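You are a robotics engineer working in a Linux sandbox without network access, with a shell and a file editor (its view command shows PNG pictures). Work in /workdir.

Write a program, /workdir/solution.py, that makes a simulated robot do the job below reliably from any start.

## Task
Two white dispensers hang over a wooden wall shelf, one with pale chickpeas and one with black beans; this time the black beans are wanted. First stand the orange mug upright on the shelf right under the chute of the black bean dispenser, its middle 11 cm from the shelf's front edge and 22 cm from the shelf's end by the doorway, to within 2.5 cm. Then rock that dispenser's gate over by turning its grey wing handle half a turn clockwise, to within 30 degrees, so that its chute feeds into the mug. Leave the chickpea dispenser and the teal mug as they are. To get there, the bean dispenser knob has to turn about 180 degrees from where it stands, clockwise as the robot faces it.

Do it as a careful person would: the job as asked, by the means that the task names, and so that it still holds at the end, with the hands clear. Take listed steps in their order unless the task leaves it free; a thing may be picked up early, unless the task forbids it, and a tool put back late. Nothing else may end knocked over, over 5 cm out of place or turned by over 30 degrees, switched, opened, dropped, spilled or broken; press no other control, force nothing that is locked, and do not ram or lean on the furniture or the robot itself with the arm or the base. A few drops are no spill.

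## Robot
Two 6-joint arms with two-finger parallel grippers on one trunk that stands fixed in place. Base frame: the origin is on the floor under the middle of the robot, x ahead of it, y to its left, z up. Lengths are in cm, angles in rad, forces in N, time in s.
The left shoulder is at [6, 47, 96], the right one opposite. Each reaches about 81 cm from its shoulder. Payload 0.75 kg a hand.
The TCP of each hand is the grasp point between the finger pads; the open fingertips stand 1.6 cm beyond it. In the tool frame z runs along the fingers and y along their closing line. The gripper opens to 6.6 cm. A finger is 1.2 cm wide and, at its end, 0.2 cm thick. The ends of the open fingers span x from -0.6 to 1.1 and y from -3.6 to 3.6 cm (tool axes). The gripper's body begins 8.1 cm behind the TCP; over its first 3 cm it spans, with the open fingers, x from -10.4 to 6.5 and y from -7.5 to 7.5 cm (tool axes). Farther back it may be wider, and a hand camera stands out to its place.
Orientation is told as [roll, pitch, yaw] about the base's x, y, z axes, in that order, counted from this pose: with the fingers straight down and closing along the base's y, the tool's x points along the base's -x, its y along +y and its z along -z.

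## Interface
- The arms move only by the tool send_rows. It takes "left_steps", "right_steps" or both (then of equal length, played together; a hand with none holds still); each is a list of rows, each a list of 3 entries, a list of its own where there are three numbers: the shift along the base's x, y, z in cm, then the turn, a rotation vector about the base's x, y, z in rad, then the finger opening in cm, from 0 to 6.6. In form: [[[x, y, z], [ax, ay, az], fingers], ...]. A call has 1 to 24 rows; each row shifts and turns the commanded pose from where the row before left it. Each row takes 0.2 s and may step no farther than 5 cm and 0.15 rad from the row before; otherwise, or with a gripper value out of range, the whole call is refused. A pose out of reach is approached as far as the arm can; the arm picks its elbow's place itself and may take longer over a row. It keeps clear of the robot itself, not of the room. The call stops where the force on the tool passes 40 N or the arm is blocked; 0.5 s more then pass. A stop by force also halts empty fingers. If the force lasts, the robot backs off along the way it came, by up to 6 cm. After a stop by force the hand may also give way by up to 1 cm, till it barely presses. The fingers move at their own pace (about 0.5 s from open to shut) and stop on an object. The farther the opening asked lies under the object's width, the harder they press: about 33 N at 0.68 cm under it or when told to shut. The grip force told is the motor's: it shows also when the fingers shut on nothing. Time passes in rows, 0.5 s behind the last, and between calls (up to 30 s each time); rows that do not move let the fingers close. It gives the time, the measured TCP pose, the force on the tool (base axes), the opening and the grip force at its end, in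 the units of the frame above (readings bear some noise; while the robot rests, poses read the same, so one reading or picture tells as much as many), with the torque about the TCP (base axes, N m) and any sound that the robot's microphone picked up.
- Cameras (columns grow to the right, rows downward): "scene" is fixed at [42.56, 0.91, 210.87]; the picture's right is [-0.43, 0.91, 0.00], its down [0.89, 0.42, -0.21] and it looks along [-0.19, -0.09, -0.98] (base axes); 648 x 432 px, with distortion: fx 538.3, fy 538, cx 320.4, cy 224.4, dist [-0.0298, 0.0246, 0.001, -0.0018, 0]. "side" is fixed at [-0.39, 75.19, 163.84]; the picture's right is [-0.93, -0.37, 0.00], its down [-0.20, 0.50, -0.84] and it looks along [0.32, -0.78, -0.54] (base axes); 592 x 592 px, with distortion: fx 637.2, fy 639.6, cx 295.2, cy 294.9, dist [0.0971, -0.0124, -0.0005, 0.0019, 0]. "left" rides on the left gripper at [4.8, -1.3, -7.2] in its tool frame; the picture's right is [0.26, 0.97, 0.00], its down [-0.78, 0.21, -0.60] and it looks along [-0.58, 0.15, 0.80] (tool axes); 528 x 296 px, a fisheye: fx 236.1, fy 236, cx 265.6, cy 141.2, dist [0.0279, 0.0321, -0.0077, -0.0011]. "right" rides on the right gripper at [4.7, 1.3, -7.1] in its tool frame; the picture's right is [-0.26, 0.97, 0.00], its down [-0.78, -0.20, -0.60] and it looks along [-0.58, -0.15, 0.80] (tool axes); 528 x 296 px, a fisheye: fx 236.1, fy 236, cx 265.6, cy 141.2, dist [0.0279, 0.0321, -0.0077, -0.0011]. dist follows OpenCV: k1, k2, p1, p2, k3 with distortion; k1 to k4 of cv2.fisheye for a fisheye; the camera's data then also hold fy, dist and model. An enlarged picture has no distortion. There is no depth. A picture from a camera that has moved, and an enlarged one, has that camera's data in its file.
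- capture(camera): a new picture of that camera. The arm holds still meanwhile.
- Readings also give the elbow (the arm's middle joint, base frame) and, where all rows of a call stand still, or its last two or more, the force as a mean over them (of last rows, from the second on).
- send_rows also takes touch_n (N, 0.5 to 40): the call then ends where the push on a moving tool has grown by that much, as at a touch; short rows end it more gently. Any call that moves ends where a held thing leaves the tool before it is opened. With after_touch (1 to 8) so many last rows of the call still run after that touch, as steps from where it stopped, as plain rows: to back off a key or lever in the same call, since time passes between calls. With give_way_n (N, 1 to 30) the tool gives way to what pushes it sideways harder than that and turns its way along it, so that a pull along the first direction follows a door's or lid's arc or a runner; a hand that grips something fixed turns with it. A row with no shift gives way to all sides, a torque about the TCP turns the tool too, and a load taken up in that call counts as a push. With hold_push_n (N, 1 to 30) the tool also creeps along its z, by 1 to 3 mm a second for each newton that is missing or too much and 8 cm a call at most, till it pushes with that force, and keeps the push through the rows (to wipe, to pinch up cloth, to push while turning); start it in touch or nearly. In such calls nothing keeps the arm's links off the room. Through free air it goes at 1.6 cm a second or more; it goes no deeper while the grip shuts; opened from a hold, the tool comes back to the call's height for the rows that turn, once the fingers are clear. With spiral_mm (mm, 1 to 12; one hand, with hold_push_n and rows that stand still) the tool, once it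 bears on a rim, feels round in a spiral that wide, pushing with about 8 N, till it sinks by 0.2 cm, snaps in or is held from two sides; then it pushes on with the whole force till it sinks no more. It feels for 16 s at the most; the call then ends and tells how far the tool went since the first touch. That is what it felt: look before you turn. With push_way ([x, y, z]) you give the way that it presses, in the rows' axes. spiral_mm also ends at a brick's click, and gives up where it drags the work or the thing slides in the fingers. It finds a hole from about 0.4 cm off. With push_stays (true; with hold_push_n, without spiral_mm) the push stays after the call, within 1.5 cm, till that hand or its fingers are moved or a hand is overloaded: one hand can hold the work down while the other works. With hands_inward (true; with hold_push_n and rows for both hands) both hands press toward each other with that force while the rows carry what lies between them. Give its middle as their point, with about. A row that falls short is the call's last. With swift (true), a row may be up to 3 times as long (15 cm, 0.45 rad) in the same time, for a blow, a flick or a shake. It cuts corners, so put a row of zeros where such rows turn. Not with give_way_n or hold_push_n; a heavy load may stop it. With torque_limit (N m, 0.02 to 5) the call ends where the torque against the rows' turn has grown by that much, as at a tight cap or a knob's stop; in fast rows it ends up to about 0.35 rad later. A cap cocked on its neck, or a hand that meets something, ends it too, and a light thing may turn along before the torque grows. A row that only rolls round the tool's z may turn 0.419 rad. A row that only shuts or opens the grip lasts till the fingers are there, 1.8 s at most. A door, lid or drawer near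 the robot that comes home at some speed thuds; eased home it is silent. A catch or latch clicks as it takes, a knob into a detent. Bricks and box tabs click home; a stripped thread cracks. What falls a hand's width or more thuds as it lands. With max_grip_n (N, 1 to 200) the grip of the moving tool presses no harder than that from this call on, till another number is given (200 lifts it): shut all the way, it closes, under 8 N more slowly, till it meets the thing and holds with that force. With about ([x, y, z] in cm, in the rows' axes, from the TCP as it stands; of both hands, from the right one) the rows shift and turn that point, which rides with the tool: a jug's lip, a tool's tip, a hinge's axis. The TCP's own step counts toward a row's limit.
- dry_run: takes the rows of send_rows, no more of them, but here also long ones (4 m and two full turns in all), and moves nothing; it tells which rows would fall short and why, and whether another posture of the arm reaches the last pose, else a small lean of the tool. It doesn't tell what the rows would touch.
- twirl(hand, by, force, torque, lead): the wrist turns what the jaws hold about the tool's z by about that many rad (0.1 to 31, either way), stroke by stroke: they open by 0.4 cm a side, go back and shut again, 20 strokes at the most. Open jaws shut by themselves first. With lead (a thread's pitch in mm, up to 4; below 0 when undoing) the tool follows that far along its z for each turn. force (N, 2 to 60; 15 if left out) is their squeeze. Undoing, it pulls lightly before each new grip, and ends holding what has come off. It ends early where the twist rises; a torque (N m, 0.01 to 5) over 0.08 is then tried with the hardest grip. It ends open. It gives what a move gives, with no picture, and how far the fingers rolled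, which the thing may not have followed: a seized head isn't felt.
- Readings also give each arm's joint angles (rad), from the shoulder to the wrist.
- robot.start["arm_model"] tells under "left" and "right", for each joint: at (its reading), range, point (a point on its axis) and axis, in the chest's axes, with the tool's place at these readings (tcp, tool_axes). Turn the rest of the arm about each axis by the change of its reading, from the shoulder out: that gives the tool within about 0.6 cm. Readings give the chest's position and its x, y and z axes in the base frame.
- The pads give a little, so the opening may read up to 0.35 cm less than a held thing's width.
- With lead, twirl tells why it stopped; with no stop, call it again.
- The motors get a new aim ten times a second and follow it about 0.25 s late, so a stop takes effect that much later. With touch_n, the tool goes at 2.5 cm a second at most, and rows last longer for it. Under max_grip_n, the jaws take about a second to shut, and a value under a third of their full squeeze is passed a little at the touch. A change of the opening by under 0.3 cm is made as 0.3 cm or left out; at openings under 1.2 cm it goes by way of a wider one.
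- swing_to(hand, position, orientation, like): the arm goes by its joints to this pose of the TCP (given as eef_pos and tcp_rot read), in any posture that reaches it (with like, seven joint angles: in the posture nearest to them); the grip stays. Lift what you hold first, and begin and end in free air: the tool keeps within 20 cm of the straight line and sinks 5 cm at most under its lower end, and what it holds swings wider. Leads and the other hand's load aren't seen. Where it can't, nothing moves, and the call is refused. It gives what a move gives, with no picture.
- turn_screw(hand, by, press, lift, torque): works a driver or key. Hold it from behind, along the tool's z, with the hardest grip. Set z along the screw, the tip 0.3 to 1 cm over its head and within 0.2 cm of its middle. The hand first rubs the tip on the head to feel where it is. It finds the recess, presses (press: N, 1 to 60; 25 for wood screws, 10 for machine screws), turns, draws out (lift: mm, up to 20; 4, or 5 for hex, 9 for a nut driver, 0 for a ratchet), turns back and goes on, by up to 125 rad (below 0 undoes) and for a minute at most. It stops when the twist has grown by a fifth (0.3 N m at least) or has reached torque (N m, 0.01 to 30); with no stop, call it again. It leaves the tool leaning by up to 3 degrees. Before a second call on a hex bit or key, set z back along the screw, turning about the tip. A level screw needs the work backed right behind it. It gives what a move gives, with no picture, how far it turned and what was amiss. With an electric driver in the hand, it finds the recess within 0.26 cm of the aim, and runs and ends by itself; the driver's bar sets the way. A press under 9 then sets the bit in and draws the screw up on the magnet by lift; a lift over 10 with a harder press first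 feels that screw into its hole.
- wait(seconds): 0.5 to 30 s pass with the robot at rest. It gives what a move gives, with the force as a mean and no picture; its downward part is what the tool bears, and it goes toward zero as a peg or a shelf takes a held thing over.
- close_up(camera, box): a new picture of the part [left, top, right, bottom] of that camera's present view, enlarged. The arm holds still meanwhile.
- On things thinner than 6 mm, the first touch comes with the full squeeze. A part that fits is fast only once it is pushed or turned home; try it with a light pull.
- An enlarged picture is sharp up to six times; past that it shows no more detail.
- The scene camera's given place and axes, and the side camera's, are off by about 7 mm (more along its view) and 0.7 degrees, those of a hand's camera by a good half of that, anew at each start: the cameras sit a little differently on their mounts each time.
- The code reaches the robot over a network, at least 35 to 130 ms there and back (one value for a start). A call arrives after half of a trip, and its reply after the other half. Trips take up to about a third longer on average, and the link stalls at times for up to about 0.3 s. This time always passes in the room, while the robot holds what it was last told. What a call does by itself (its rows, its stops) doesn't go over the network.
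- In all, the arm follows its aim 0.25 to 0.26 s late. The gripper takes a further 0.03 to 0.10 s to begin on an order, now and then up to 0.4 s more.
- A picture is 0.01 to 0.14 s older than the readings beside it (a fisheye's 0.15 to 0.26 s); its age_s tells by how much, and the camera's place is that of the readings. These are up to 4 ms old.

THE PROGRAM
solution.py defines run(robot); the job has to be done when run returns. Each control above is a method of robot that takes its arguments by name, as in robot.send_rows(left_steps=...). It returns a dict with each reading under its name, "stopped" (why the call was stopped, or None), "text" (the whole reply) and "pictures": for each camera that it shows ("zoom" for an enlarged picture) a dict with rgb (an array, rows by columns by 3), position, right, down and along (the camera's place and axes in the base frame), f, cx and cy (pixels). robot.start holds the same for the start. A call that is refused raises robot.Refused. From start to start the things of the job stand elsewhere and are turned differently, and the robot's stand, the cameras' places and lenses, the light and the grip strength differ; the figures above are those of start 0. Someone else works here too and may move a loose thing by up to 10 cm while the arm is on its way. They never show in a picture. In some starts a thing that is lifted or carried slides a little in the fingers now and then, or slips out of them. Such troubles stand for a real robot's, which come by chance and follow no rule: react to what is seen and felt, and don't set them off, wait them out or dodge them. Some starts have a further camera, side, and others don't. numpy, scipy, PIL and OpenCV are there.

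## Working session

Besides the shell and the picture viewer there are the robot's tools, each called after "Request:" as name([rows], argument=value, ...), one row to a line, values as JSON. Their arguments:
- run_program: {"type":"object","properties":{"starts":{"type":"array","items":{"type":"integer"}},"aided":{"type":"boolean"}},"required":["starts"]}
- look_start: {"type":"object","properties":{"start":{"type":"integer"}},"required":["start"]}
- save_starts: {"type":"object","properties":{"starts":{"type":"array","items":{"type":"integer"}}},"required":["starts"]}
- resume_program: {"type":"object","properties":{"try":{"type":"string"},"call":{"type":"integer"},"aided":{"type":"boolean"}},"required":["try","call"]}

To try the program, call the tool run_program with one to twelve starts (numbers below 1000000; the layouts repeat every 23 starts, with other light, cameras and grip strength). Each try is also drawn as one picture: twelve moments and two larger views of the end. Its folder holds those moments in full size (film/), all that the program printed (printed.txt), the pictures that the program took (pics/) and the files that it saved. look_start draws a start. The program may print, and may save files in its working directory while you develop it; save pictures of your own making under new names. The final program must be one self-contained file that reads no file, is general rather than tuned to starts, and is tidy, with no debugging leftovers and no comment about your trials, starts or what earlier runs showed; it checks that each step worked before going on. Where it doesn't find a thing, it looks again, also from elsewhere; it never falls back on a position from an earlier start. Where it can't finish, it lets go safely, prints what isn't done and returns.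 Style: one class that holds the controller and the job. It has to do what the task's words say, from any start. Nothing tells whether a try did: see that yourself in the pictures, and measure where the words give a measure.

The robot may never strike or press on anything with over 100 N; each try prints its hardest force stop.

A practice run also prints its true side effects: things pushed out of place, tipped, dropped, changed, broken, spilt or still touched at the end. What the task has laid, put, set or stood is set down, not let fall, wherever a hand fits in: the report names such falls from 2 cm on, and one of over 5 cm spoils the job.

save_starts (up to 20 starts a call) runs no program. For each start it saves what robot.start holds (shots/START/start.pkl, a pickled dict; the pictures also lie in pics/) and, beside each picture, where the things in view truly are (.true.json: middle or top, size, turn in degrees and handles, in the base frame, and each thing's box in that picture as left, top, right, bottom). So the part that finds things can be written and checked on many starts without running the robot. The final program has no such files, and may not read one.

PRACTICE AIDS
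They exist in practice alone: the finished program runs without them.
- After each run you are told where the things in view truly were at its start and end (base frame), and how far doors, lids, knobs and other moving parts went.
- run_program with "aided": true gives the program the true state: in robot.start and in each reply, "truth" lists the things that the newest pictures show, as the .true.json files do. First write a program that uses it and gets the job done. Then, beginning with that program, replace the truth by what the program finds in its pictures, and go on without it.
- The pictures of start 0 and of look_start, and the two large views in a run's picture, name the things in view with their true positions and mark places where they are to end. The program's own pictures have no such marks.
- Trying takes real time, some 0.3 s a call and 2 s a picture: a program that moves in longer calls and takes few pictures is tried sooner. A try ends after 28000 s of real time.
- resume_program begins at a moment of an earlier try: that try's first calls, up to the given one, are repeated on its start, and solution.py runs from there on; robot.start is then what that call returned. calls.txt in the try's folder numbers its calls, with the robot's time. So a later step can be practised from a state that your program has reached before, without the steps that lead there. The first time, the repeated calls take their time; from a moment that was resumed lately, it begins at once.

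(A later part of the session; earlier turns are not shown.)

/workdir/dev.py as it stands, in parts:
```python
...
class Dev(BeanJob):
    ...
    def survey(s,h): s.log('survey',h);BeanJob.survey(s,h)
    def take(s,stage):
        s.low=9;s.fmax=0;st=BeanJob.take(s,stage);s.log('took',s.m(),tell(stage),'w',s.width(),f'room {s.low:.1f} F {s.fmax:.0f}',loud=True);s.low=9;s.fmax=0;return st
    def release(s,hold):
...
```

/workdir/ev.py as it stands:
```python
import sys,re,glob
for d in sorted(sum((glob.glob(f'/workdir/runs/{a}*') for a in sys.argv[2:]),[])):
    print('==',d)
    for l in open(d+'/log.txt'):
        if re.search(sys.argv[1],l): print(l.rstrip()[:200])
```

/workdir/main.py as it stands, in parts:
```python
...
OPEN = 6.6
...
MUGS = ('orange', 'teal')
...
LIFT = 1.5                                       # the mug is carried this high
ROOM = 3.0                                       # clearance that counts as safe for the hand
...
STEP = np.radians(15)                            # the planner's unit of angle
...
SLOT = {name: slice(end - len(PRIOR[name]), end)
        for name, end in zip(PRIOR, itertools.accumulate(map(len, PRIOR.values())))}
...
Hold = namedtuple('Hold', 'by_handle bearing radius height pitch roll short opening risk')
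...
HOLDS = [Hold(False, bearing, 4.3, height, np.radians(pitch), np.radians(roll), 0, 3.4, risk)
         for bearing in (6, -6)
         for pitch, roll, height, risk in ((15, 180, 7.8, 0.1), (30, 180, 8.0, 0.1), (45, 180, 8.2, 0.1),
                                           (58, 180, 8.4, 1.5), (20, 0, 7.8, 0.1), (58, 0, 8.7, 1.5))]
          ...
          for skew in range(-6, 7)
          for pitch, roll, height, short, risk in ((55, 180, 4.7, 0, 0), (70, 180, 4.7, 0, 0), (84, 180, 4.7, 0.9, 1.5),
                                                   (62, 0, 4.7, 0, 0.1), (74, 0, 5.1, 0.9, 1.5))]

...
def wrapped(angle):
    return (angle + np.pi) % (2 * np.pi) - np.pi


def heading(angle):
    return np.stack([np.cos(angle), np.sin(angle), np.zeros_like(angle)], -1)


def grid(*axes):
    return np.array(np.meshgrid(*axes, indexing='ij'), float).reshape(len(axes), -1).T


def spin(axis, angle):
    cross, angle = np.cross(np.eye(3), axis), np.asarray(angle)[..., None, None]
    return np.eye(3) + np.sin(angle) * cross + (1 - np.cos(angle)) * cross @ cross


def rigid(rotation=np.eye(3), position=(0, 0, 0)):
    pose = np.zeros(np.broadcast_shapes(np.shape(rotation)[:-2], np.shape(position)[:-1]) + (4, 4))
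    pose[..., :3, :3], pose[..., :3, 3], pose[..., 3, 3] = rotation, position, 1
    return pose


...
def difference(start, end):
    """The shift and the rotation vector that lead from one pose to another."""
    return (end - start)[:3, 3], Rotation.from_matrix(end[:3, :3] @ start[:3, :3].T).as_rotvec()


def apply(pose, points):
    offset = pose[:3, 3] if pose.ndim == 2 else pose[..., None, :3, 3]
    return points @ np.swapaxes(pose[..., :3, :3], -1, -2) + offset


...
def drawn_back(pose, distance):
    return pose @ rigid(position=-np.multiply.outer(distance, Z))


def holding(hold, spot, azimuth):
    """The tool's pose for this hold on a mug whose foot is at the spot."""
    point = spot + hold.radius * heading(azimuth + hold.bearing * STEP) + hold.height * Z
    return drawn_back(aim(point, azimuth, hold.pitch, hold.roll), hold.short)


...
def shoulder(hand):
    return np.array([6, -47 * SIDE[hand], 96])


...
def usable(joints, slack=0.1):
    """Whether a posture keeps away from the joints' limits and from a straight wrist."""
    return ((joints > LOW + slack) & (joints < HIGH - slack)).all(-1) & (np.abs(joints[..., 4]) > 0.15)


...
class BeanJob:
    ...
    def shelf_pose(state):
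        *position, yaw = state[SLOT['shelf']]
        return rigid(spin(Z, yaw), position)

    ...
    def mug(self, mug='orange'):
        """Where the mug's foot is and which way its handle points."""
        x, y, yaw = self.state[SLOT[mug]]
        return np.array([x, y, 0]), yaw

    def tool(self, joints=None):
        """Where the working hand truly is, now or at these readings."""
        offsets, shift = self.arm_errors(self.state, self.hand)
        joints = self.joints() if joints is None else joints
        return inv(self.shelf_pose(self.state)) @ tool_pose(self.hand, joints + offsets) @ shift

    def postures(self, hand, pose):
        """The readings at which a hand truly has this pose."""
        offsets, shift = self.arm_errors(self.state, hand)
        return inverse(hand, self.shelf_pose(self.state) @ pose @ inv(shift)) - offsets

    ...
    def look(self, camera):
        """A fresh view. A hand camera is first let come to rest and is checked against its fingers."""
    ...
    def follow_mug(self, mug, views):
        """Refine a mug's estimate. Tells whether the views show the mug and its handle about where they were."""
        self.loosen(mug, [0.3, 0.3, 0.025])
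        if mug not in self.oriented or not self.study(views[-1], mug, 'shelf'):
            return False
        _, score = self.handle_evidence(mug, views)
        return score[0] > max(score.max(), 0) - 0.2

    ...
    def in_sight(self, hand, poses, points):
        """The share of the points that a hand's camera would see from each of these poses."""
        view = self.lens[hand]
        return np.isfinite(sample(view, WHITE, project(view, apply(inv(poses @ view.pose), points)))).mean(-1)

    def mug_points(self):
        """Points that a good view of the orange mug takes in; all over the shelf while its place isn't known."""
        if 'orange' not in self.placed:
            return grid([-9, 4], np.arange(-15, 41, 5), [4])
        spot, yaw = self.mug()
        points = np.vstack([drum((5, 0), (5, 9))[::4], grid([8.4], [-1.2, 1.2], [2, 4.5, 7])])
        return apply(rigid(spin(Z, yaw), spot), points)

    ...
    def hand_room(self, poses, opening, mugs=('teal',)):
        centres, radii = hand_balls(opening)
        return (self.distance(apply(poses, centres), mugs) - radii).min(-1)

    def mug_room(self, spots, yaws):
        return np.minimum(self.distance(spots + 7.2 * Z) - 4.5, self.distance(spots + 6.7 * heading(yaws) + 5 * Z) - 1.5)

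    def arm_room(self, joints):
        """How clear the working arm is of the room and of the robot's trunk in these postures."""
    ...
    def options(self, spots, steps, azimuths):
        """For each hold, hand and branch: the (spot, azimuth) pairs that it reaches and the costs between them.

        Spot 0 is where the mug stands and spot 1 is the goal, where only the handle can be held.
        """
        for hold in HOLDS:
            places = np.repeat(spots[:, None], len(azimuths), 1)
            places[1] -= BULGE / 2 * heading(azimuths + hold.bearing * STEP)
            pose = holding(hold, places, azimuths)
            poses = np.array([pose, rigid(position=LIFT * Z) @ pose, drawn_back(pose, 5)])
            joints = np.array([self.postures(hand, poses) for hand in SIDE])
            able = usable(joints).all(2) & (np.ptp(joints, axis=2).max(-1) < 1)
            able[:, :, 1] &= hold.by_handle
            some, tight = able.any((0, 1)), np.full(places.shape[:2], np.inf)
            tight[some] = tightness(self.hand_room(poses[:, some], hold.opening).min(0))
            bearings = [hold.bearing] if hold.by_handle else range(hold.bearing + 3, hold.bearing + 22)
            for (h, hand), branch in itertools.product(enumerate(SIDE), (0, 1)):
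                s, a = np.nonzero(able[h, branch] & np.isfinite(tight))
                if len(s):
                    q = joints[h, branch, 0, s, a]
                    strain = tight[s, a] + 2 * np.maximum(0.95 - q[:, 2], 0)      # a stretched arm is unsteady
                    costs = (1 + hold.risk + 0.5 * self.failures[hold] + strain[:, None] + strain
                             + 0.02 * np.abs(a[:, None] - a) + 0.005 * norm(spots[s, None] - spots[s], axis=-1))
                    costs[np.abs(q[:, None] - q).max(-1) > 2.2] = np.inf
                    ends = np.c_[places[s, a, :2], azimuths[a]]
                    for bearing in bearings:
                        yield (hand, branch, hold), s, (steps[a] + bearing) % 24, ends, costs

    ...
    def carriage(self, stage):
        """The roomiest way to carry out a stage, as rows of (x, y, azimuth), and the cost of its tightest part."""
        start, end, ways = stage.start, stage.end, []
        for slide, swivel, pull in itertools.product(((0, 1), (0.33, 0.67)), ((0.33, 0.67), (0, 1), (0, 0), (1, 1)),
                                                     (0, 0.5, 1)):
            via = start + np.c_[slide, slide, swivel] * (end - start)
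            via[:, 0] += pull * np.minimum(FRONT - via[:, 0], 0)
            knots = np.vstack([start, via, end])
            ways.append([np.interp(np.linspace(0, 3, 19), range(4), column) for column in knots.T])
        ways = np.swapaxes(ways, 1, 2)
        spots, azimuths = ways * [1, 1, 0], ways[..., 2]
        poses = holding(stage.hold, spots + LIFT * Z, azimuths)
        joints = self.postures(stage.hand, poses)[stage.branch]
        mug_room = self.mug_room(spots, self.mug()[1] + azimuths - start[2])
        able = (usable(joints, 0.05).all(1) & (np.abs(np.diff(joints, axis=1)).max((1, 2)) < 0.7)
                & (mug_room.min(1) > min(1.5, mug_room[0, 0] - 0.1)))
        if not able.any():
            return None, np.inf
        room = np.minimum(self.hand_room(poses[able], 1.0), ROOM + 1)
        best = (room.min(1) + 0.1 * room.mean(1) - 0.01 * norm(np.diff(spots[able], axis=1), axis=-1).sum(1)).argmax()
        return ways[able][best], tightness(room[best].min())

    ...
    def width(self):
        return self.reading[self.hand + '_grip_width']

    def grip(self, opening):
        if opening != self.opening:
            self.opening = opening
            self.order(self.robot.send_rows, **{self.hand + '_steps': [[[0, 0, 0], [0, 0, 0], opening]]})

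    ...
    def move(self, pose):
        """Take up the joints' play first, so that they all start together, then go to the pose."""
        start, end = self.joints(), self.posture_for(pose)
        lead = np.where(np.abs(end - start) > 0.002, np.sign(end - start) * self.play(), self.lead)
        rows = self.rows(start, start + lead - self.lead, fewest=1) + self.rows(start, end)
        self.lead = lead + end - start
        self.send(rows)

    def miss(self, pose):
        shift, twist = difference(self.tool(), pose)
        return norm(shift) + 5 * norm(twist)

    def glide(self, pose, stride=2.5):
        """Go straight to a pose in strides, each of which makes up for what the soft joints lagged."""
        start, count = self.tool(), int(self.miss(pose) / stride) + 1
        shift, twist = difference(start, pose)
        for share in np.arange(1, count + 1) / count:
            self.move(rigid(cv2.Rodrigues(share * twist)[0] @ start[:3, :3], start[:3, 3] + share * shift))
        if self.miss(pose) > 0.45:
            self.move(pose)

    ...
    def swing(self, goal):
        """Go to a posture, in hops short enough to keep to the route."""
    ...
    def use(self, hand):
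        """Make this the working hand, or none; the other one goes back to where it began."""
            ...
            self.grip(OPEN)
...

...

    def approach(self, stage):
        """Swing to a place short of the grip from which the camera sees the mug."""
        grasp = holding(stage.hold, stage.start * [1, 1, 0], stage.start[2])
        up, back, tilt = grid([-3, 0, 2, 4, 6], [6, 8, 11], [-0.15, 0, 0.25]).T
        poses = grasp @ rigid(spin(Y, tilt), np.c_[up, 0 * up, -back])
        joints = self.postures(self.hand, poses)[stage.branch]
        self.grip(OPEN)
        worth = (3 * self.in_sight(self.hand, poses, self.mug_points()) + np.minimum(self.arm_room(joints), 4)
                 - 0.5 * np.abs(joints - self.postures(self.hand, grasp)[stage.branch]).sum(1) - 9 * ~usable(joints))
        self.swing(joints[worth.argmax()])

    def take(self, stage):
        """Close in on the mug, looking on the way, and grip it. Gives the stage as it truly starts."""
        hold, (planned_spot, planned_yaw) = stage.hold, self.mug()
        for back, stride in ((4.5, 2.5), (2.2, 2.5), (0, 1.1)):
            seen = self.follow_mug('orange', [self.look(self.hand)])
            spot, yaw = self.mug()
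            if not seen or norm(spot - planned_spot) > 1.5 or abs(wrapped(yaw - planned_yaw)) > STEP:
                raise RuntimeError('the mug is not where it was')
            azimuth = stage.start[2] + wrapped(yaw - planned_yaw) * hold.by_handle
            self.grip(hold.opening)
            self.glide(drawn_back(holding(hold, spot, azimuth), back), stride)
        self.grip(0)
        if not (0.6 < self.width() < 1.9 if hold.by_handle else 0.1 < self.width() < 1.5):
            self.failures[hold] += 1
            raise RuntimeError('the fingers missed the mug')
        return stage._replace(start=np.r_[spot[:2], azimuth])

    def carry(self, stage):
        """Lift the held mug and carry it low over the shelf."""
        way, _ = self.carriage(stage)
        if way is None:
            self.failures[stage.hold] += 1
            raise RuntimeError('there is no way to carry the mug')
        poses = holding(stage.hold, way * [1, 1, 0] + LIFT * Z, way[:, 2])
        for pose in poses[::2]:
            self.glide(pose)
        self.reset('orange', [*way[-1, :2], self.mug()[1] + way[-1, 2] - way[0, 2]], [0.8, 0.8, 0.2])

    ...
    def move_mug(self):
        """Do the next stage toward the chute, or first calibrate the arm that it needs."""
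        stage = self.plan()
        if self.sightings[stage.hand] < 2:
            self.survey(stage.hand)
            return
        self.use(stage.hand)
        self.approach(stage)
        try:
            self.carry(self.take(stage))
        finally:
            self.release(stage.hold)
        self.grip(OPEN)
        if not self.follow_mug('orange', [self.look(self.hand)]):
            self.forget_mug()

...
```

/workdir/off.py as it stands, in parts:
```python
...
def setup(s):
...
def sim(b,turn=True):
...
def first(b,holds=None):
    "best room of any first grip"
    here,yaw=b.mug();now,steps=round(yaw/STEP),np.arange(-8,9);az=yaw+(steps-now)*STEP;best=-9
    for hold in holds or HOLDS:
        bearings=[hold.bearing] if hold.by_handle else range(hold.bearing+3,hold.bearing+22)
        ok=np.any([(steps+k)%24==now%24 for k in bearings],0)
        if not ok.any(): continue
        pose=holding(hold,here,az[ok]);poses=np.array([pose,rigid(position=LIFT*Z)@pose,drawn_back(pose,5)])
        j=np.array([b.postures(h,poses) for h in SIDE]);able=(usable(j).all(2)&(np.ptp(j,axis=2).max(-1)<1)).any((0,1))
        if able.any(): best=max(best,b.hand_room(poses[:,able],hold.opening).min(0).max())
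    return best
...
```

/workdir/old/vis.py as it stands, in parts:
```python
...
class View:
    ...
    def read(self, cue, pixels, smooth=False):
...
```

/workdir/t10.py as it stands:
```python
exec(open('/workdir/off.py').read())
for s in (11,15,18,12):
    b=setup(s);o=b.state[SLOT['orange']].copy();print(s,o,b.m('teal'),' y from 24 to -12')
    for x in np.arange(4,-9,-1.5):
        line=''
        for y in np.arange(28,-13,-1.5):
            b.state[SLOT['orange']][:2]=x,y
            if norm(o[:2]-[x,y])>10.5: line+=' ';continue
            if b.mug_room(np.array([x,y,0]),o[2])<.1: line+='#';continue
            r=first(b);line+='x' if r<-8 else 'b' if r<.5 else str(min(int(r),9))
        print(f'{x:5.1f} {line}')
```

```bash
cd /workdir && python ev.py 'follow orange|plan \[|took|study .* orange shelf|released' 021_start18 021_start12 | cut -c1-110 | head -70; cat runs/021_start12/calls.txt | grep -n capture | head -20; ls runs/021_start12/pics | head -40 | paste -s
```

```text
== /workdir/runs/021_start12
0s  follow orange False [0. 0. 0.]??
0s plan [ 3.27  7.96 88.24] 12.8 R0 h-90/62n -2>-32@-0,-1 2s
8s   #10 study right orange shelf 135/158 ok [ 3.16  7.89 89.99]
8s  follow orange True [ 3.16  7.89 89.99]
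11s   #13 study right orange shelf 126/140 ok [ 3.17  7.8  90.54]
11s  follow orange True [ 3.17  7.8  90.54]
11s plan [ 3.17  7.8  90.54] 12.3 R0 h-90/62n 1>-29@-0,-1 2s
19s   #14 study right orange shelf 165/226 ok [ 3.38  7.9  90.61]
19s  follow orange True [ 3.38  7.9  90.61]
32s   #15 study right orange shelf 2/268 FAIL [ 3.38  7.9  90.6 ]
32s  follow orange False [ 3.38  7.9  90.6 ]
41s   released w 2.6 room 3.7 F 27
48s  follow orange False [ 3.38  7.9  90.62]??
48s  follow orange False [ 5.01 14.09 -0.7 ]?
48s plan [ 4.54 13.9  89.65] 15.3 R0 rim-90/58f -15>15@-6,-4 2s
58s   #26 study right orange shelf 175/194 ok [ 4.56 14.   90.07]
58s  follow orange True [ 4.56 14.   90.07]
66s   #27 study right orange shelf 138/142 ok [ 4.45 14.01 89.92]
66s  follow orange True [ 4.45 14.01 89.92]
70s   #28 study right orange shelf 136/137 ok [ 4.41 14.03 89.97]
70s  follow orange True [ 4.41 14.03 89.97]
76s took [ 4.41 14.03 89.97] 15.3 R0 rim-90/58f -15>15@-6,-4 w 0.8 room 2.0 F 29
151s   released w 0.55 room 1.9 F 35
154s   #29 study right orange shelf 121/153 ok [ -4.72  -4.13 120.4 ]
154s  follow orange True [ -4.72  -4.13 120.4 ]
154s plan [ -4.72  -4.13 120.4 ] 1.1 R0 h-15/55f -45>-30@1,-1 2s
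165s   #30 study right orange shelf 200/218 ok [-4.8  -4.24 95.1 ]
165s  follow orange True [-4.8  -4.24 95.1 ]
175s   released w 6.55 room 5.2 F 31
185s  follow orange False [-4.8  -4.23 95.07]??
185s  follow orange False [-4.54 -4.4   1.02]?
185s plan [-4.63 -4.24 93.76] 1.2 R0 h-45/55f -41>-26@1,-1 2s
198s   #40 study right orange shelf 138/157 ok [-4.75 -4.28 94.31]
198s  follow orange True [-4.75 -4.28 94.31]
209s   #41 study right orange shelf 148/160 ok [-4.74 -4.25 94.68]
209s  follow orange True [-4.74 -4.25 94.68]
213s   #42 study right orange shelf 167/190 ok [-4.69 -4.23 94.98]
213s  follow orange True [-4.69 -4.23 94.98]
218s took [-4.69 -4.23 94.98] 1.2 R0 h-45/55f -41>-26@1,-1 w 0.82 room 3.3 F 31
256s   released w 0.85 room 2.8 F 27
259s   #43 study right orange shelf 159/161 ok [  0.66  -0.91 109.41]
259s  follow orange True [  0.66  -0.91 109.41]
278s   #46 study right orange shelf 182/201 ok [  0.47  -1.21 108.67]
278s  follow orange True [  0.47  -1.21 108.67]
311s   #49 study right orange shelf 156/185 ok [  0.51  -1.18 108.4 ]
311s  follow orange True [  0.51  -1.18 108.4 ]
== /workdir/runs/021_start18
0s  follow orange False [0. 0. 0.]??
0s plan [ 3.7  17.56 92.18] 14.3 L0 rim-90/58f -13>2@-6,20 3s
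12s   #13 study left orange shelf 174/184 ok [ 3.5  17.48 90.75]
12s  follow orange True [ 3.5  17.48 90.75]
16s   #16 study left orange shelf 184/202 ok [ 3.58 17.48 90.92]
16s  follow orange True [ 3.58 17.48 90.92]
16s plan [ 3.58 17.48 90.92] 14.0 L0 rim-90/58f -14>1@-6,20 3s
24s   #17 study left orange shelf 178/185 ok [ 3.55 17.58 89.79]
24s  follow orange True [ 3.55 17.58 89.79]
34s   #18 study left orange shelf 18/143 FAIL [ 3.55 17.58 89.79]
34s  follow orange False [ 3.55 17.58 89.79]
42s   released w 3.4 room 3.2 F 26
46s  follow orange False [ 3.54 17.62 89.74]??
46s  follow orange False [ 3.54 17.62 89.74]??
46s plan [-0.76 24.29 90.83] 14.6 R0 rim-90/58f 16>31@-6,20 3s
60s   #30 study right orange shelf 77/83 ok [-0.81 24.24 90.94]
60s  follow orange True [-0.81 24.24 90.94]
63s   #33 study right orange shelf 77/87 ok [-0.76 24.36 90.48]
63s  follow orange True [-0.76 24.36 90.48]
63s plan [-0.76 24.36 90.48] 14.2 R0 rim-90/58f 30>30@-6,20 3s
72s   #34 study right orange shelf 124/148 ok [-0.83 24.34 89.23]
72s  follow orange True [-0.83 24.34 89.23]
1:1 0.1 s capture
7:7 8.3 s capture
10:10 11.5 s capture
14:14 19.2 s capture
22:22 32.2 s capture
32:32 48.3 s capture
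39:39 57.7 s capture
45:45 66.1 s capture
48:48 69.7 s capture
54:54 77.4 s capture
76:76 130.2 s capture
90:90 154.1 s capture
97:97 164.9 s capture
110:110 185.4 s capture
119:119 198.3 s capture
125:125 209.1 s capture
128:128 212.9 s capture
133:133 219.1 s capture
145:145 242.7 s capture
156:156 258.7 s capture
000_left.json	000_left.png	000_right.json	000_right.png	000_scene.json	000_scene.png	000_side.json	000_side.png	001_scene.json	001_scene.png	002_zoom.json	002_zoom.png	003_zoom.json	003_zoom.png	008_right.json	008_right.png	012_right.json	012_right.png	017_right.json	017_right.png	027_right.json	027_right.png	040_right.json	040_right.png	041_zoom.json	041_zoom.png	042_zoom.json	042_zoom.png	048_right.json	048_right.png	056_right.json	056_right.png	059_right.json	059_right.png	067_right.json	067_right.png	096_right.json	096_right.png	113_right.json	113_right.png
```

```bash
cd /workdir && python - <<'E'
import cv2,numpy as np,glob
fs=[f'runs/021_start12/pics/{k}_right.png' for k in ('059','067','096','113')]
cv2.imwrite('v/a.jpg',np.vstack([np.hstack([cv2.imread(f) for f in fs[i:i+2]]) for i in (0,2)]))
E
python ev.py 'move|took|released' 021_start12 | sed -n 20,55p | cut -c1-80
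```

```text
80s     move [-0.21  0.03  1.34] miss [0.12 0.13 0.87] 1.1 w 0.65
81s     move [0.12 0.13 0.87] miss [ 0.21 -0.17  0.42] 1.2 w 0.62
84s     move [-1.63 -0.09  0.21] miss [-0.43  0.25 -0.82] 1.7 w 0.57
87s     move [-2.06  0.17 -0.6 ] miss [ 0.   -0.11 -0.22] 0.2 w 0.57
89s     move [-1.73 -0.05 -0.11] miss [ 0.05  0.12 -0.06] 0.4 w 0.57
92s     move [-1.69  0.07 -0.17] miss [ 0.03 -0.01 -0.17] 0.2 w 0.57
94s     move [-1.72 -0.01 -0.09] miss [ 0.05 -0.01 -0.06] 0.1 w 0.57
96s     move [-1.67 -0.01 -0.15] miss [ 0.02 -0.03 -0.14] 0.3 w 0.55
99s     move [ 0.01 -2.01 -0.05] miss [ 0.08 -0.01 -0.03] 0.2 w 0.55
101s     move [ 0.08 -2.02 -0.07] miss [ 0.03 -0.08 -0.24] 0.1 w 0.55
104s     move [ 0.03 -2.09 -0.28] miss [-0.05  0.12 -0.  ] 0.2 w 0.55
106s     move [-0.02 -1.96 -0.  ] miss [-0.05  0.1  -0.29] 0.3 w 0.55
108s     move [-0.07 -1.86 -0.29] miss [ 0.09 -0.06 -0.02] 0.5 w 0.55
111s     move [ 0.07 -2.02 -0.02] miss [-0.11  0.   -0.13] 0.3 w 0.55
113s     move [-0.04 -2.   -0.04] miss [ 0.05  0.02 -0.18] 0.6 w 0.55
116s     move [ 0.01 -1.99 -0.23] miss [-0.01 -0.01 -0.  ] 0.3 w 0.55
118s     move [-0.05 -2.01 -0.05] miss [-0.03  0.16 -0.04] 0.3 w 0.55
121s     move [ 0.71  0.03 -0.04] miss [-0.04 -0.09 -0.02] 0.9 w 0.55
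125s     move [ 0.71 -0.1  -0.02] miss [0.01 0.07 0.05] 0.6 w 0.55
129s     move [0.75 0.2  0.05] miss [-0.11  0.13  0.04] 0.8 w 0.55
132s     move [ 0.   0.  -0.7] miss [-0.06  0.03 -0.22] 0.7 w 0.55
134s     move [ 0.   0.  -0.7] miss [ 0.02 -0.02  0.05] 0.2 w 0.55
136s     move [ 0.    0.   -0.32] miss [-0.01 -0.03 -0.3 ] 0.5 w 0.55
138s     move [ 0.   0.  -0.3] miss [-0.05  0.07 -0.26] 0.4 w 0.55
139s     move [ 0.    0.   -0.26] miss [-0.02 -0.06 -0.29] 0.4 w 0.55
141s     move [ 0.    0.   -0.29] miss [-0.03 -0.01 -0.31] 0.4 w 0.55
145s     move [-1.24 -0.34  0.78] miss [-0.05 -0.03 -0.01] 0.3 w 3.35
147s     move [-1.29 -0.37  0.77] miss [ 0.06 -0.08 -0.02] 0.2 w 3.35
149s     move [-1.18 -0.42  0.76] miss [-0.06  0.05 -0.05] 0.1 w 3.35
151s     move [-1.29 -0.29  0.73] miss [-0.06 -0.08 -0.1 ] 0.3 w 3.35
151s   released w 0.55 room 1.9 F 35
168s     move [-1.01  0.98  0.51] miss [-0.07  0.11  0.03] 0.3 w 3.85
171s     move [-1.08  1.09  0.54] miss [-0.01 -0.09  0.07] 0.2 w 3.85
173s     move [-1.02  0.9   0.58] miss [ 0.01 -0.06  0.01] 0.2 w 3.85
175s     move [-1.    0.92  0.52] miss [ 0.02 -0.03 -0.06] 0.4 w 3.85
175s   released w 6.55 room 5.2 F 31
```

View /workdir/v/a.jpg

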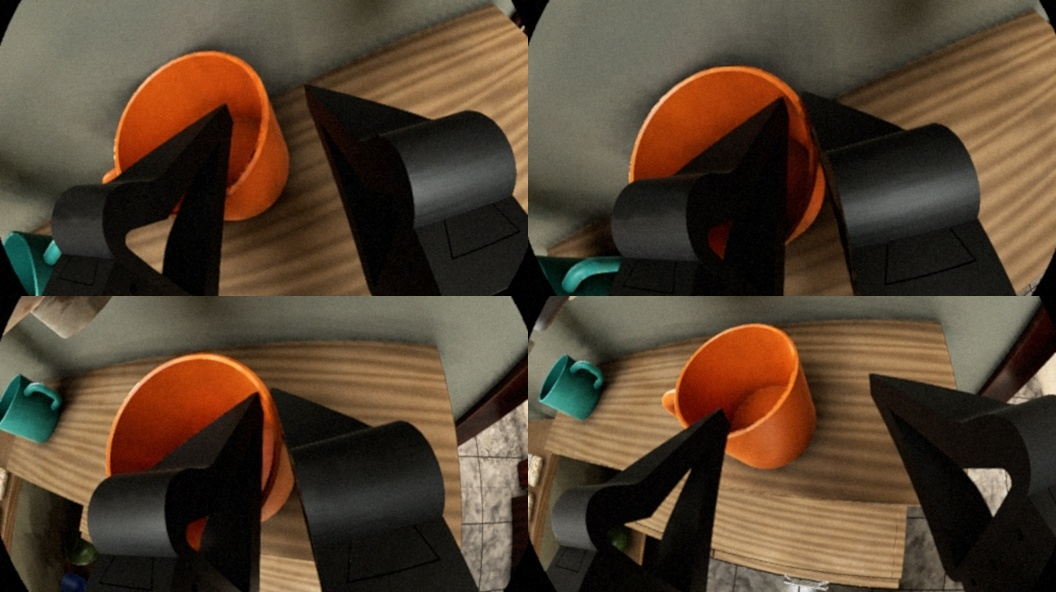

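```bash
cd /workdir && python - <<'E'
s=open('main.py').read()
def rep(a,b):
    global s
    assert s.count(a)==1,(s.count(a),a)
    s=s.replace(a,b)
rep('''def apply(pose, points):''','''def between(start, end, share):
    shift, twist = difference(start, end)
    return rigid(cv2.Rodrigues(share * twist)[0] @ start[:3, :3], start[:3, 3] + share * shift)


def apply(pose, points):''')
rep('''        shift, twist = difference(start, pose)
        for share in np.arange(1, count + 1) / count:
            self.move(rigid(cv2.Rodrigues(share * twist)[0] @ start[:3, :3], start[:3, 3] + share * shift))
''','''        for share in np.arange(1, count + 1) / count:
            self.move(between(start, pose, share))
''')
a=s.index('    def approach(');b=s.index('    def carry(')
s=s[:a]+'''    def approach(self, stage):
        """Swing to a place well short of the grip from which the camera sees the mug. Gives the strides still to go."""
        near = drawn_back(holding(stage.hold, stage.start * [1, 1, 0], stage.start[2]), 4.5)
        up, back, tilt = grid([-3, 0, 2, 4, 6], [2, 5, 8], [-0.15, 0, 0.25]).T
        poses = near @ rigid(spin(Y, tilt), np.c_[up, 0 * up, -back])
        joints, last = (self.postures(self.hand, some)[stage.branch] for some in (poses, near))
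        self.grip(OPEN)
        halfway = self.hand_room(self.tool((joints + last) / 2), stage.hold.opening, MUGS)
        worth = (3 * self.in_sight(self.hand, poses, self.mug_points()) + 0.2 * back - 0.5 * np.abs(joints - last).sum(1)
                 + np.minimum(self.arm_room(joints), 4) + np.minimum(halfway, ROOM) - 9 * ~usable(joints))
        self.swing(joints[worth.argmax()])
        return int(self.miss(near) / 2.5) + 1

    def take(self, stage, strides):
        """Close in on the mug, with a look before each stride, and grip it. Gives the stage as it truly starts."""
        hold, (planned_spot, planned_yaw) = stage.hold, self.mug()
        for back, left in [(4.5, left) for left in range(strides, 0, -1)] + [(2.2, 1), (0, 1)]:
            seen = self.follow_mug('orange', [self.look(self.hand)])
            spot, yaw = self.mug()
            if not seen or norm(spot - planned_spot) > 1.5 or abs(wrapped(yaw - planned_yaw)) > STEP:
                raise RuntimeError('the mug is not where it was')
            azimuth = stage.start[2] + wrapped(yaw - planned_yaw) * hold.by_handle
            self.grip(hold.opening)
            self.glide(between(self.tool(), drawn_back(holding(hold, spot, azimuth), back), 1 / left), 1.2 + back / 2)
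        self.grip(0)
        if not (0.6 if hold.by_handle else 0.1) < self.width() < 1.7:
            raise RuntimeError('the fingers missed the mug')
        return stage._replace(start=np.r_[spot[:2], azimuth])

'''+s[b:]
rep('''        if way is None:
            self.failures[stage.hold] += 1
''','''        if way is None:
''')
rep('''        self.approach(stage)
        try:
            self.carry(self.take(stage))
        finally:
''','''        try:
            self.carry(self.take(stage, strides))
        except RuntimeError:
            self.failures[stage.hold] += 1
            raise
        finally:
''')
rep('''        self.use(stage.hand)
''','''        self.use(stage.hand)
        strides = self.approach(stage)
''')
rep("0.5 * self.failures[hold]","0.15 * self.failures[hold] ** 2")
rep("        self.grip(hold.opening)\n        self.glide(drawn_back(self.tool(), 6), 1.6)","        self.grip(max(self.opening, hold.opening))\n        self.glide(drawn_back(self.tool(), 6), 1.6)")
open('main.py','w').write(s)
d=open('dev.py').read()
d=d.replace("def take(s,stage):","def take(s,stage,n):").replace("BeanJob.take(s,stage)","BeanJob.take(s,stage,n)")
open('dev.py','w').write(d)
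E
cat > e8.py <<'E'
FORCE=[lambda h:h.by_handle and h.risk>1.4 and h.roll>0]
_plan=Dev.plan;_carry=Dev.carry
def plan(s):
    if not hasattr(s,'done'):
        for h in HOLDS:
            if not FORCE[0](h): s.failures[h]=20
    return _plan(s)
def carry(s,st):
    s.done=1;s.failures.clear();s.look(s.hand);_carry(s,st);s.look(s.hand)
Dev.plan=plan;Dev.carry=carry
E
cat main.py dev.py e8.py > solution.py; python -c "import solution"
```

```text
(no output)
```

Request:
run_program(starts=[15,34,38])

```text
start 15: the program ran to its end; ended at 387 s after 216 calls; force stops 0; side effects: none; picture: runs/022_start15/film.png
truly, at the start (base frame, cm): orange beaker middle [63.3, -2.6, 100.3], turned 45.0 degrees; bean dispenser knob middle [55.3, -5.8, 116.5], turned to 0.0 degrees (shut 0.0, open 360.0)
truly, at the end (base frame, cm): orange beaker middle [59.0, -9.2, 100.3], turned 111.0 degrees; dispenser shelf top [68.2, 1.1, 96.0], turned 45.0 degrees; bean dispenser knob middle [55.3, -5.8, 116.5], turned to 179.0 degrees (shut 0.0, open 360.0)
truly, parts that move: bean dispenser knob turns from 0 (shut) to 360 (open) degrees: 0 at the start, 0 to 179 on the way, 179 at the end; chickpea dispenser knob turns from 0 (shut) to 360 (open) degrees: 0 at the start, 0 to 0 on the way, 0 at the end; top left odds drawer slides from 0 (shut) to 188 (open) mm: 0 at the start, 0 to 0 on the way, 0 at the end; top right odds drawer slides from 0 (shut) to 188 (open) mm: 0 at the start, 0 to 0 on the way, 0 at the end
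  released w 2.59 room 7.0 F 23
Looking again: the mug is not where it was.
took [-1.06 11.37 91.33] 7.9 L0 h-90/84f 2>2@-6,4 w 0.96 room 2.4 F 23
  released w 0.96 room 1.6 F 27
took [-6.28  4.01 86.32] 2.7 L0 h-90/62n 1>46@-6,8 w 0.81 room 3.4 F 27
  released w 0.81 room 3.5 F 30
took [ -6.42   8.83 142.05] 1.1 L0 h-15/70f -24>-9@1,-0 w 0.81 room 3.8 F 21
  released w 0.81 room 3.7 F 26
wing left [  0.79  -0.55 155.4 ] w 1.07 [-7.59  0.1  20.48]
  turned 179 w 1.0 F 19
end [  0.91  -0.6  155.26] teal [  0.06  34.42 289.52] 387s cpu 31

start 34: the program ran to its end; ended at 171 s after 93 calls; force stops 0; side effects: none; picture: runs/022_start34/film.png
truly, at the start (base frame, cm): orange beaker middle [57.2, -1.2, 100.3], turned 45.0 degrees; dispenser shelf top [68.2, 1.1, 96.0], turned 45.0 degrees; bean dispenser knob middle [55.3, -5.8, 116.5], turned to 0.0 degrees (shut 0.0, open 360.0)
truly, at the end (base frame, cm): orange beaker middle [59.8, -9.2, 100.3], turned 73.0 degrees; dispenser shelf top [68.2, 1.1, 96.0], turned 45.0 degrees; bean dispenser knob middle [55.3, -5.8, 116.5], turned to 178.8 degrees (shut 0.0, open 360.0)
truly, parts that move: bean dispenser knob turns from 0 (shut) to 360 (open) degrees: 0 at the start, 0 to 178.8 on the way, 178.8 at the end; chickpea dispenser knob turns from 0 (shut) to 360 (open) degrees: 0 at the start, 0 to 0 on the way, 0 at the end; top left odds drawer slides from 0 (shut) to 188 (open) mm: 0 at the start, 0 to 0 on the way, 0 at the end; top right odds drawer slides from 0 (shut) to 188 (open) mm: 0 at the start, 0 to 0 on the way, 0 at the end
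took [-7.59  2.85 90.21] 3.1 L0 h-60/84f -32>-2@1,-1 w 0.98 room 2.4 F 26
  released w 0.98 room 2.4 F 27
wing left [  0.56  -0.87 117.46] w 1.09 [-7.37  0.15 20.57]
  turned 179 w 1.06 F 24
end [  0.65  -0.86 117.34] teal [  0.07  25.6  290.38] 171s cpu 15

start 38: the program ran to its end; ended at 108 s after 78 calls; force stops 0; side effects: none; picture: runs/022_start38/film.png
truly, at the start (base frame, cm): orange beaker middle [63.3, -2.6, 100.3], turned 45.0 degrees; dispenser shelf top [68.2, 1.1, 96.0], turned 45.0 degrees; bean dispenser knob middle [55.3, -5.8, 116.5], turned to 0.0 degrees (shut 0.0, open 360.0)
truly, at the end (base frame, cm): orange beaker middle [69.6, 0.3, 100.3], turned 45.0 degrees; dispenser shelf top [68.2, 1.1, 96.0], turned 45.0 degrees; bean dispenser knob middle [55.3, -5.8, 116.5], turned to 0.0 degrees (shut 0.0, open 360.0)
truly, parts that move: bean dispenser knob turns from 0 (shut) to 360 (open) degrees: 0 at the start, 0 to 0 on the way, 0 at the end; chickpea dispenser knob turns from 0 (shut) to 360 (open) degrees: 0 at the start, 0 to 0 on the way, 0 at the end; top right odds drawer slides from 0 (shut) to 188 (open) mm: 0 at the start, 0 to 0 on the way, 0 at the end; top left odds drawer slides from 0 (shut) to 188 (open) mm: 0 at the start, 0 to 0 on the way, 0 at the end
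  released w 2.6 room 9.0 F 23
Looking again: the mug is not where it was.
Looking again: no grip gets the mug from where it stands to the chute.
Looking again: no grip gets the mug from where it stands to the chute.
Looking again: no grip gets the mug from where it stands to the chute.
Looking again: no grip gets the mug from where it stands to the chute.
Looking again: no grip gets the mug from where it stands to the chute.
Looking again: no grip gets the mug from where it stands to the chute.
REFUSED it found no way there; nothing moved [ 1.27  0.55  1.03  1.56 -1.24  1.58] [ 1.36  0.82  0.    0.5   1.57 -1.42  1.35]
Looking again: no grip gets the mug from where it stands to the chute.
Looking again: no grip gets the mug from where it stands to the chute.
Looking again: no grip gets the mug from where it stands to the chute.
Not done: the orange mug is not known to stand under the bean chute.
Not done: the wing handle has turned 0 of 180 degrees.
end [ 0.03 12.6  90.5 ]?? teal [  0.18  34.22 291.04] 108s cpu 41
```

```bash
cd /workdir && cat > t13.py <<'E'
exec(open('/workdir/off.py').read())
b=setup(15);F=b.shelf_pose(b.state)
for x,y in ((0.03,12.6),(.65,10.85),(-1,15),(2,12)):
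  b.state[SLOT['orange']][:2]=x,y;here,yaw=b.mug();print(x,y,'handle dist',norm((apply(F,here+7.5*heading(yaw))-shoulder('left'))[:2]).round(1), 'first',first(b))
  for pitch,roll,h,short in ((84,180,4.7,.9),(88,180,4.7,.9),(92,180,4.7,.9),(84,180,4.7,1.2),(74,0,5.1,.9),(77,0,5.3,1.2)):
    out=[]
    for az in (0,7):
      hold=Hold(True,6,7.5,h,np.radians(pitch),np.radians(roll),short,2.6,0);p=holding(hold,here-7.5*heading(np.radians(az+90))+7.5*heading(yaw),np.radians(az))
      P=np.array([p,rigid(position=LIFT*Z)@p,drawn_back(p,5)]);q=b.postures('left',P)
      out.append(f'q3 {q[0,:2,2]} q5 {q[0,:,4]} q2 {q[0,0,1]:.2f} ok {usable(q).all(1)*1} ptp {np.ptp(q[0],axis=0).max():.2f} room {b.hand_room(P,2.6).min():.1f}')
    print('  ',pitch,roll,short,' | '.join(out))
E
python t13.py; python ev.py 'shelf' 022_start38 | tail -2
```

```text
0.03 12.6 handle dist 79.9 first -9
   84 180 0.9 q3 [0.42 0.35] q5 [0.32 0.34 0.36] q2 1.15 ok [0 0] ptp 1.03 room 1.1 | q3 [0.54 0.51] q5 [0.14 0.16 0.25] q2 1.09 ok [0 0] ptp 1.54 room 1.0
   88 180 0.9 q3 [0.48 0.44] q5 [0.3  0.3  0.43] q2 1.14 ok [0 0] ptp 0.84 room 1.5 | q3 [0.59 0.56] q5 [0.15 0.14 0.35] q2 1.09 ok [0 0] ptp 0.91 room 1.1
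   92 180 0.9 q3 [0.51 0.48] q5 [0.32 0.31 0.51] q2 1.15 ok [0 0] ptp 0.63 room 1.0 | q3 [0.61 0.59] q5 [0.22 0.2  0.45] q2 1.10 ok [1 1] ptp 0.52 room 0.7
   84 180 1.2 q3 [0.49 0.44] q5 [0.31 0.32 0.37] q2 1.11 ok [1 1] ptp 0.92 room 1.3 | q3 [0.6  0.56] q5 [0.14 0.15 0.26] q2 1.06 ok [0 0] ptp 1.41 room 1.1
   74 0 0.9 q3 [0.2 0.2] q5 [0.54 0.56 0.35] q2 1.20 ok [0 0] ptp 0.67 room 1.4 | q3 [0.2 0.2] q5 [0.48 0.5  0.19] q2 1.20 ok [0 0] ptp 0.73 room 1.4
   77 0 1.2 q3 [0.2 0.2] q5 [0.49 0.51 0.32] q2 1.21 ok [0 0] ptp 0.82 room 1.1 | q3 [0.41 0.29] q5 [0.32 0.39 0.15] q2 1.10 ok [0 0] ptp 1.09 room 1.1
0.65 10.85 handle dist 80.2 first -9
   84 180 0.9 q3 [0.38 0.3 ] q5 [0.3  0.33 0.33] q2 1.17 ok [0 0] ptp 1.18 room 0.9 | q3 [0.51 0.46] q5 [0.12 0.15 0.23] q2 1.10 ok [0 0] ptp 1.87 room 0.9
   88 180 0.9 q3 [0.46 0.41] q5 [0.27 0.27 0.41] q2 1.15 ok [0 0] ptp 0.95 room 0.9 | q3 [0.56 0.53] q5 [0.12 0.11 0.33] q2 1.10 ok [0 0] ptp 1.08 room 0.5
   92 180 0.9 q3 [0.48 0.46] q5 [0.29 0.28 0.49] q2 1.17 ok [0 0] ptp 0.69 room 0.4 | q3 [0.58 0.56] q5 [0.19 0.16 0.44] q2 1.12 ok [1 1] ptp 0.54 room 0.1
   84 180 1.2 q3 [0.47 0.41] q5 [0.28 0.3  0.34] q2 1.13 ok [0 0] ptp 1.05 room 1.0 | q3 [0.56 0.53] q5 [0.11 0.13 0.24] q2 1.08 ok [0 0] ptp 1.73 room 0.9
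   74 0 0.9 q3 [0.2 0.2] q5 [0.53 0.55 0.32] q2 1.20 ok [0 0] ptp 0.66 room 1.4 | q3 [0.2 0.2] q5 [0.47 0.49 0.17] q2 1.20 ok [0 0] ptp 0.72 room 1.4
   77 0 1.2 q3 [0.2 0.2] q5 [0.47 0.49 0.29] q2 1.21 ok [0 0] ptp 0.84 room 1.1 | q3 [0.34 0.2 ] q5 [0.34 0.43 0.11] q2 1.14 ok [0 0] ptp 1.09 room 1.1
-1 15 handle dist 79.5 first -9
   84 180 0.9 q3 [0.48 0.43] q5 [0.35 0.37 0.41] q2 1.12 ok [0 0] ptp 0.84 room 1.9 | q3 [0.6  0.57] q5 [0.18 0.19 0.29] q2 1.06 ok [1 1] ptp 1.16 room 1.7
   88 180 0.9 q3 [0.53 0.5 ] q5 [0.35 0.34 0.47] q2 1.12 ok [1 1] ptp 0.70 room 2.0 | q3 [0.64 0.62] q5 [0.2  0.19 0.38] q2 1.06 ok [1 1] ptp 0.73 room 1.9
   92 180 0.9 q3 [0.55 0.53] q5 [0.37 0.36 0.55] q2 1.13 ok [0 0] ptp 0.54 room 1.6 | q3 [0.66 0.64] q5 [0.27 0.24 0.48] q2 1.08 ok [1 1] ptp 0.49 room 1.5
   84 180 1.2 q3 [0.54 0.5 ] q5 [0.35 0.36 0.41] q2 1.09 ok [1 1] ptp 0.77 room 2.2 | q3 [0.65 0.62] q5 [0.18 0.18 0.29] q2 1.03 ok [1 1] ptp 1.06 room 1.9
   74 0 0.9 q3 [0.2 0.2] q5 [0.57 0.59 0.39] q2 1.20 ok [0 0] ptp 0.68 room 1.4 | q3 [0.2 0.2] q5 [0.49 0.51 0.22] q2 1.19 ok [0 0] ptp 0.76 room 1.4
   77 0 1.2 q3 [0.25 0.2 ] q5 [0.5  0.54 0.37] q2 1.18 ok [0 0] ptp 0.79 room 1.2 | q3 [0.49 0.42] q5 [0.3  0.35 0.19] q2 1.06 ok [0 0] ptp 1.00 room 1.1
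2 12 handle dist 81.7 first -9
   84 180 0.9 q3 [0.2 0.2] q5 [0.35 0.37 0.32] q2 1.26 ok [0 0] ptp 1.05 room -0.1 | q3 [0.2 0.2] q5 [0.25 0.27 0.18] q2 1.26 ok [0 0] ptp 1.94 room -0.3
   88 180 0.9 q3 [0.2 0.2] q5 [0.31 0.32 0.37] q2 1.29 ok [0 0] ptp 1.13 room -0.5 | q3 [0.2 0.2] q5 [0.17 0.19 0.28] q2 1.29 ok [0 0] ptp 2.01 room -0.8
   92 180 0.9 q3 [0.2 0.2] q5 [0.28 0.29 0.45] q2 1.31 ok [0 0] ptp 1.04 room -0.5 | q3 [0.2 0.2] q5 [0.12 0.13 0.38] q2 1.31 ok [0 0] ptp 1.68 room -0.5
   84 180 1.2 q3 [0.2 0.2] q5 [0.36 0.37 0.32] q2 1.26 ok [0 0] ptp 1.09 room 0.2 | q3 [0.2 0.2] q5 [0.25 0.27 0.19] q2 1.26 ok [0 0] ptp 1.98 room -0.2
   74 0 0.9 q3 [0.2 0.2] q5 [0.53 0.55 0.39] q2 1.20 ok [0 0] ptp 0.48 room 1.4 | q3 [0.2 0.2] q5 [0.47 0.49 0.24] q2 1.20 ok [0 0] ptp 0.56 room 1.4
   77 0 1.2 q3 [0.2 0.2] q5 [0.48 0.5  0.33] q2 1.21 ok [0 0] ptp 0.59 room 1.1 | q3 [0.2 0.2] q5 [0.41 0.43 0.16] q2 1.21 ok [0 0] ptp 0.65 room 1.1
98s   #86 study left shelf 151/189 ok [59.43 -9.94 95.84 -0.79]
98s   #87 study left teal shelf 94/96 ok [  0.1   34.33 291.23]
```

```bash
cd /workdir && python - <<'E'
s=open('main.py').read()
def rep(a,b):
    global s
    assert s.count(a)==1,(s.count(a),a)
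    s=s.replace(a,b)
rep("(84, 180, 4.7, 0.9, 1.5)","(88, 180, 4.7, 1.0, 1.5)")
rep("able = usable(joints).all(2) & (np.ptp(joints, axis=2).max(-1) < 1)","able = usable(joints, 0.02).all(2) & (np.ptp(joints, axis=2).max(-1) < 1.2)")
rep("strain = tight[s, a] + 2 * np.maximum(0.95 - q[:, 2], 0)      # a stretched arm is unsteady","strain = tight[s, a] + 2 * np.maximum(0.95 - q[:, 2], 0) + 2 * ~usable(q)")
rep("able = (usable(joints, 0.05).all(1)","able = (usable(joints, 0).all(1)")
open('main.py','w').write(s)
s=open('off.py').read().replace("able=(usable(j).all(2)&(np.ptp(j,axis=2).max(-1)<1))","able=(usable(j,.02).all(2)&(np.ptp(j,axis=2).max(-1)<1.2))");open('off.py','w').write(s)
E
sed -i 's/for s in (11,15,18,12)/for s in (11,15)/' t10.py; python t10.py
```

```text
11 [-7.64  2.7   1.57] [ -0.05  23.78 -69.91]  y from 24 to -12
  4.0                             
  2.5                 bbb         
  1.0              #b000bb1       
 -0.5             #b012222224     
 -2.0            #b1223333334     
 -3.5            b122333333345    
 -5.0            4333333333456    
 -6.5           77665444444566    
 -8.0           77777654444577    
15 [-2.34  6.02  1.57] [ -0.05  34.78 -69.91]  y from 24 to -12
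  4.0           xxxbbbbbbb1       
  2.5          xxxxbbbbbbb1       
  1.0          xxx000000bb12      
 -0.5         x1111111222222      
 -2.0         22223333333333      
 -3.5         23333333333333      
 -5.0         46543333333334      
 -6.5          7776654444445      
 -8.0          777777654444       
```

```bash
cd /workdir && sed -i 's/(74, 0, 5.1, 0.9, 1.5)/(77, 0, 5.3, 1.0, 1.5)/' main.py && python t10.py && cat > t14.py <<'E'
exec(open('/workdir/off.py').read())
def one(a):
    s,k=a;b=setup(s);rng=np.random.default_rng(100*s+k);o=b.state[SLOT['orange']].copy()
    while 1:
        p=o[:2]+rng.uniform(5,10)*heading(rng.choice([-1,1])*np.pi/2+rng.uniform(-.8,.8))[:2]
        if p[0]>-7.5 and b.mug_room(np.r_[p,0],o[2])>0.2: break
    b.state[SLOT['orange']][:2]=p;f=first(b)
    return s,f,sim(b,False)
if __name__=='__main__':
    with Pool(2) as p: R=p.map(one,[(s,k) for s in range(23) for k in range(16 if s in (11,15) else 6)],1)
    import pickle;pickle.dump(R,open('cov2.pkl','wb'))
    for s,f,l in R:
        if 'NONE' in l or l.count('|')>2 or re.search(r'r(0\.|1\.[0-4])|/(0\.|1\.[0-4])',l): print(s,round(f,1),l)
E
sed -i '1a import re' t14.py; time python t14.py
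```

```text
11 [-7.64  2.7   1.57] [ -0.05  23.78 -69.91]  y from 24 to -12
  4.0                             
  2.5                 bbb         
  1.0              #b010bb1       
 -0.5             #b012222224     
 -2.0            #b1223333334     
 -3.5            b122333333345    
 -5.0            4333333333456    
 -6.5           77665444444566    
 -8.0           77777654444577    
15 [-2.34  6.02  1.57] [ -0.05  34.78 -69.91]  y from 24 to -12
  4.0           xxxbbbbbbb1       
  2.5          xxxxbbbbbbb1       
  1.0          xxx000010bb12      
 -0.5         x1111111222222      
 -2.0         22223333333333      
 -3.5         23333333333333      
 -5.0         46543333333334      
 -6.5          7776654444445      
 -8.0          777777654444       
2 1.2 [ 2.96 26.03 90.01]  | 6.3 L0 rim-90/58n 30>30@-6,20 r1.4/3.2 | 1.4 L0 h-75/70f -15>0@1,-1 r3.9/3.4  7s
7 5.0 [-3.33 23.68 90.01]  | 4.3 L0 rim-90/45f 0>-30@-6,16 r2.4/6.6 | 3.3 L0 rim-90/45f -45>0@-6,20 r5.1/6.8 | 1.7 L0 h-45/62n -30>-45@0,-1 r2.6/2.9  10s
11 0.5 [-3.28 10.48 90.01]  | 7.9 L0 h-75/88f -15>0@1,-1 r0.5/2.0  2s
11 0.7 [-2.17  9.83 90.01]  | 8.2 L0 h-75/88f -15>0@1,-1 r0.5/2.0  2s
11 4.3 [-5.23 10.93 90.01]  | 5.6 L0 h-75/88f -15>0@1,-1 r1.3/2.0  2s
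15 0.8 [ 2.82 -1.55 90.01]  | 7.1 R0 rim90/58f 90>120@-6,-4 r0.9/4.4 | 1.6 L0 h-30/70f -30>-15@1,-1 r3.9/3.9  4s
15 -9 [ 1.54 11.66 90.01]  NONE  2s
15 -0.3 [ 2.4   0.05 90.01]  NONE  2s
real	4m49.659s
user	9m29.354s
sys	0m1.361s
```

Request:
save_starts(starts=[100,101,102,103,104,105,106,107,108,109,110,111,112,113,114,115,116,117,118,119])

```text
shots/100: start.pkl, pics/000_scene.true.json, pics/000_right.true.json, pics/000_left.true.json, pics/000_side.true.json
shots/101: start.pkl, pics/000_scene.true.json, pics/000_right.true.json, pics/000_left.true.json, pics/000_side.true.json
shots/102: start.pkl, pics/000_scene.true.json, pics/000_right.true.json, pics/000_left.true.json, pics/000_side.true.json
shots/103: start.pkl, pics/000_scene.true.json, pics/000_right.true.json, pics/000_left.true.json, pics/000_side.true.json
shots/104: start.pkl, pics/000_scene.true.json, pics/000_right.true.json, pics/000_left.true.json, pics/000_side.true.json
shots/105: start.pkl, pics/000_scene.true.json, pics/000_right.true.json, pics/000_left.true.json, pics/000_side.true.json
shots/106: start.pkl, pics/000_scene.true.json, pics/000_right.true.json, pics/000_left.true.json, pics/000_side.true.json
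shots/107: start.pkl, pics/000_scene.true.json, pics/000_right.true.json, pics/000_left.true.json, pics/000_side.true.json
shots/108: start.pkl, pics/000_scene.true.json, pics/000_right.true.json, pics/000_left.true.json, pics/000_side.true.json
shots/109: start.pkl, pics/000_scene.true.json, pics/000_right.true.json, pics/000_left.true.json, pics/000_side.true.json
shots/110: start.pkl, pics/000_scene.true.json, pics/000_right.true.json, pics/000_left.true.json, pics/000_side.true.json
shots/111: start.pkl, pics/000_scene.true.json, pics/000_right.true.json, pics/000_left.true.json, pics/000_side.true.json
shots/112: start.pkl, pics/000_scene.true.json, pics/000_right.true.json, pics/000_left.true.json, pics/000_side.true.json
shots/113: start.pkl, pics/000_scene.true.json, pics/000_right.true.json, pics/000_left.true.json, pics/000_side.true.json
shots/114: start.pkl, pics/000_scene.true.json, pics/000_right.true.json, pics/000_left.true.json, pics/000_side.true.json
shots/115: start.pkl, pics/000_scene.true.json, pics/000_right.true.json, pics/000_left.true.json, pics/000_side.true.json
shots/116: start.pkl, pics/000_scene.true.json, pics/000_right.true.json, pics/000_left.true.json, pics/000_side.true.json
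shots/117: start.pkl, pics/000_scene.true.json, pics/000_right.true.json, pics/000_left.true.json, pics/000_side.true.json
shots/118: start.pkl, pics/000_scene.true.json, pics/000_right.true.json, pics/000_left.true.json, pics/000_side.true.json
shots/119: start.pkl, pics/000_scene.true.json, pics/000_right.true.json, pics/000_left.true.json, pics/000_side.true.json
```

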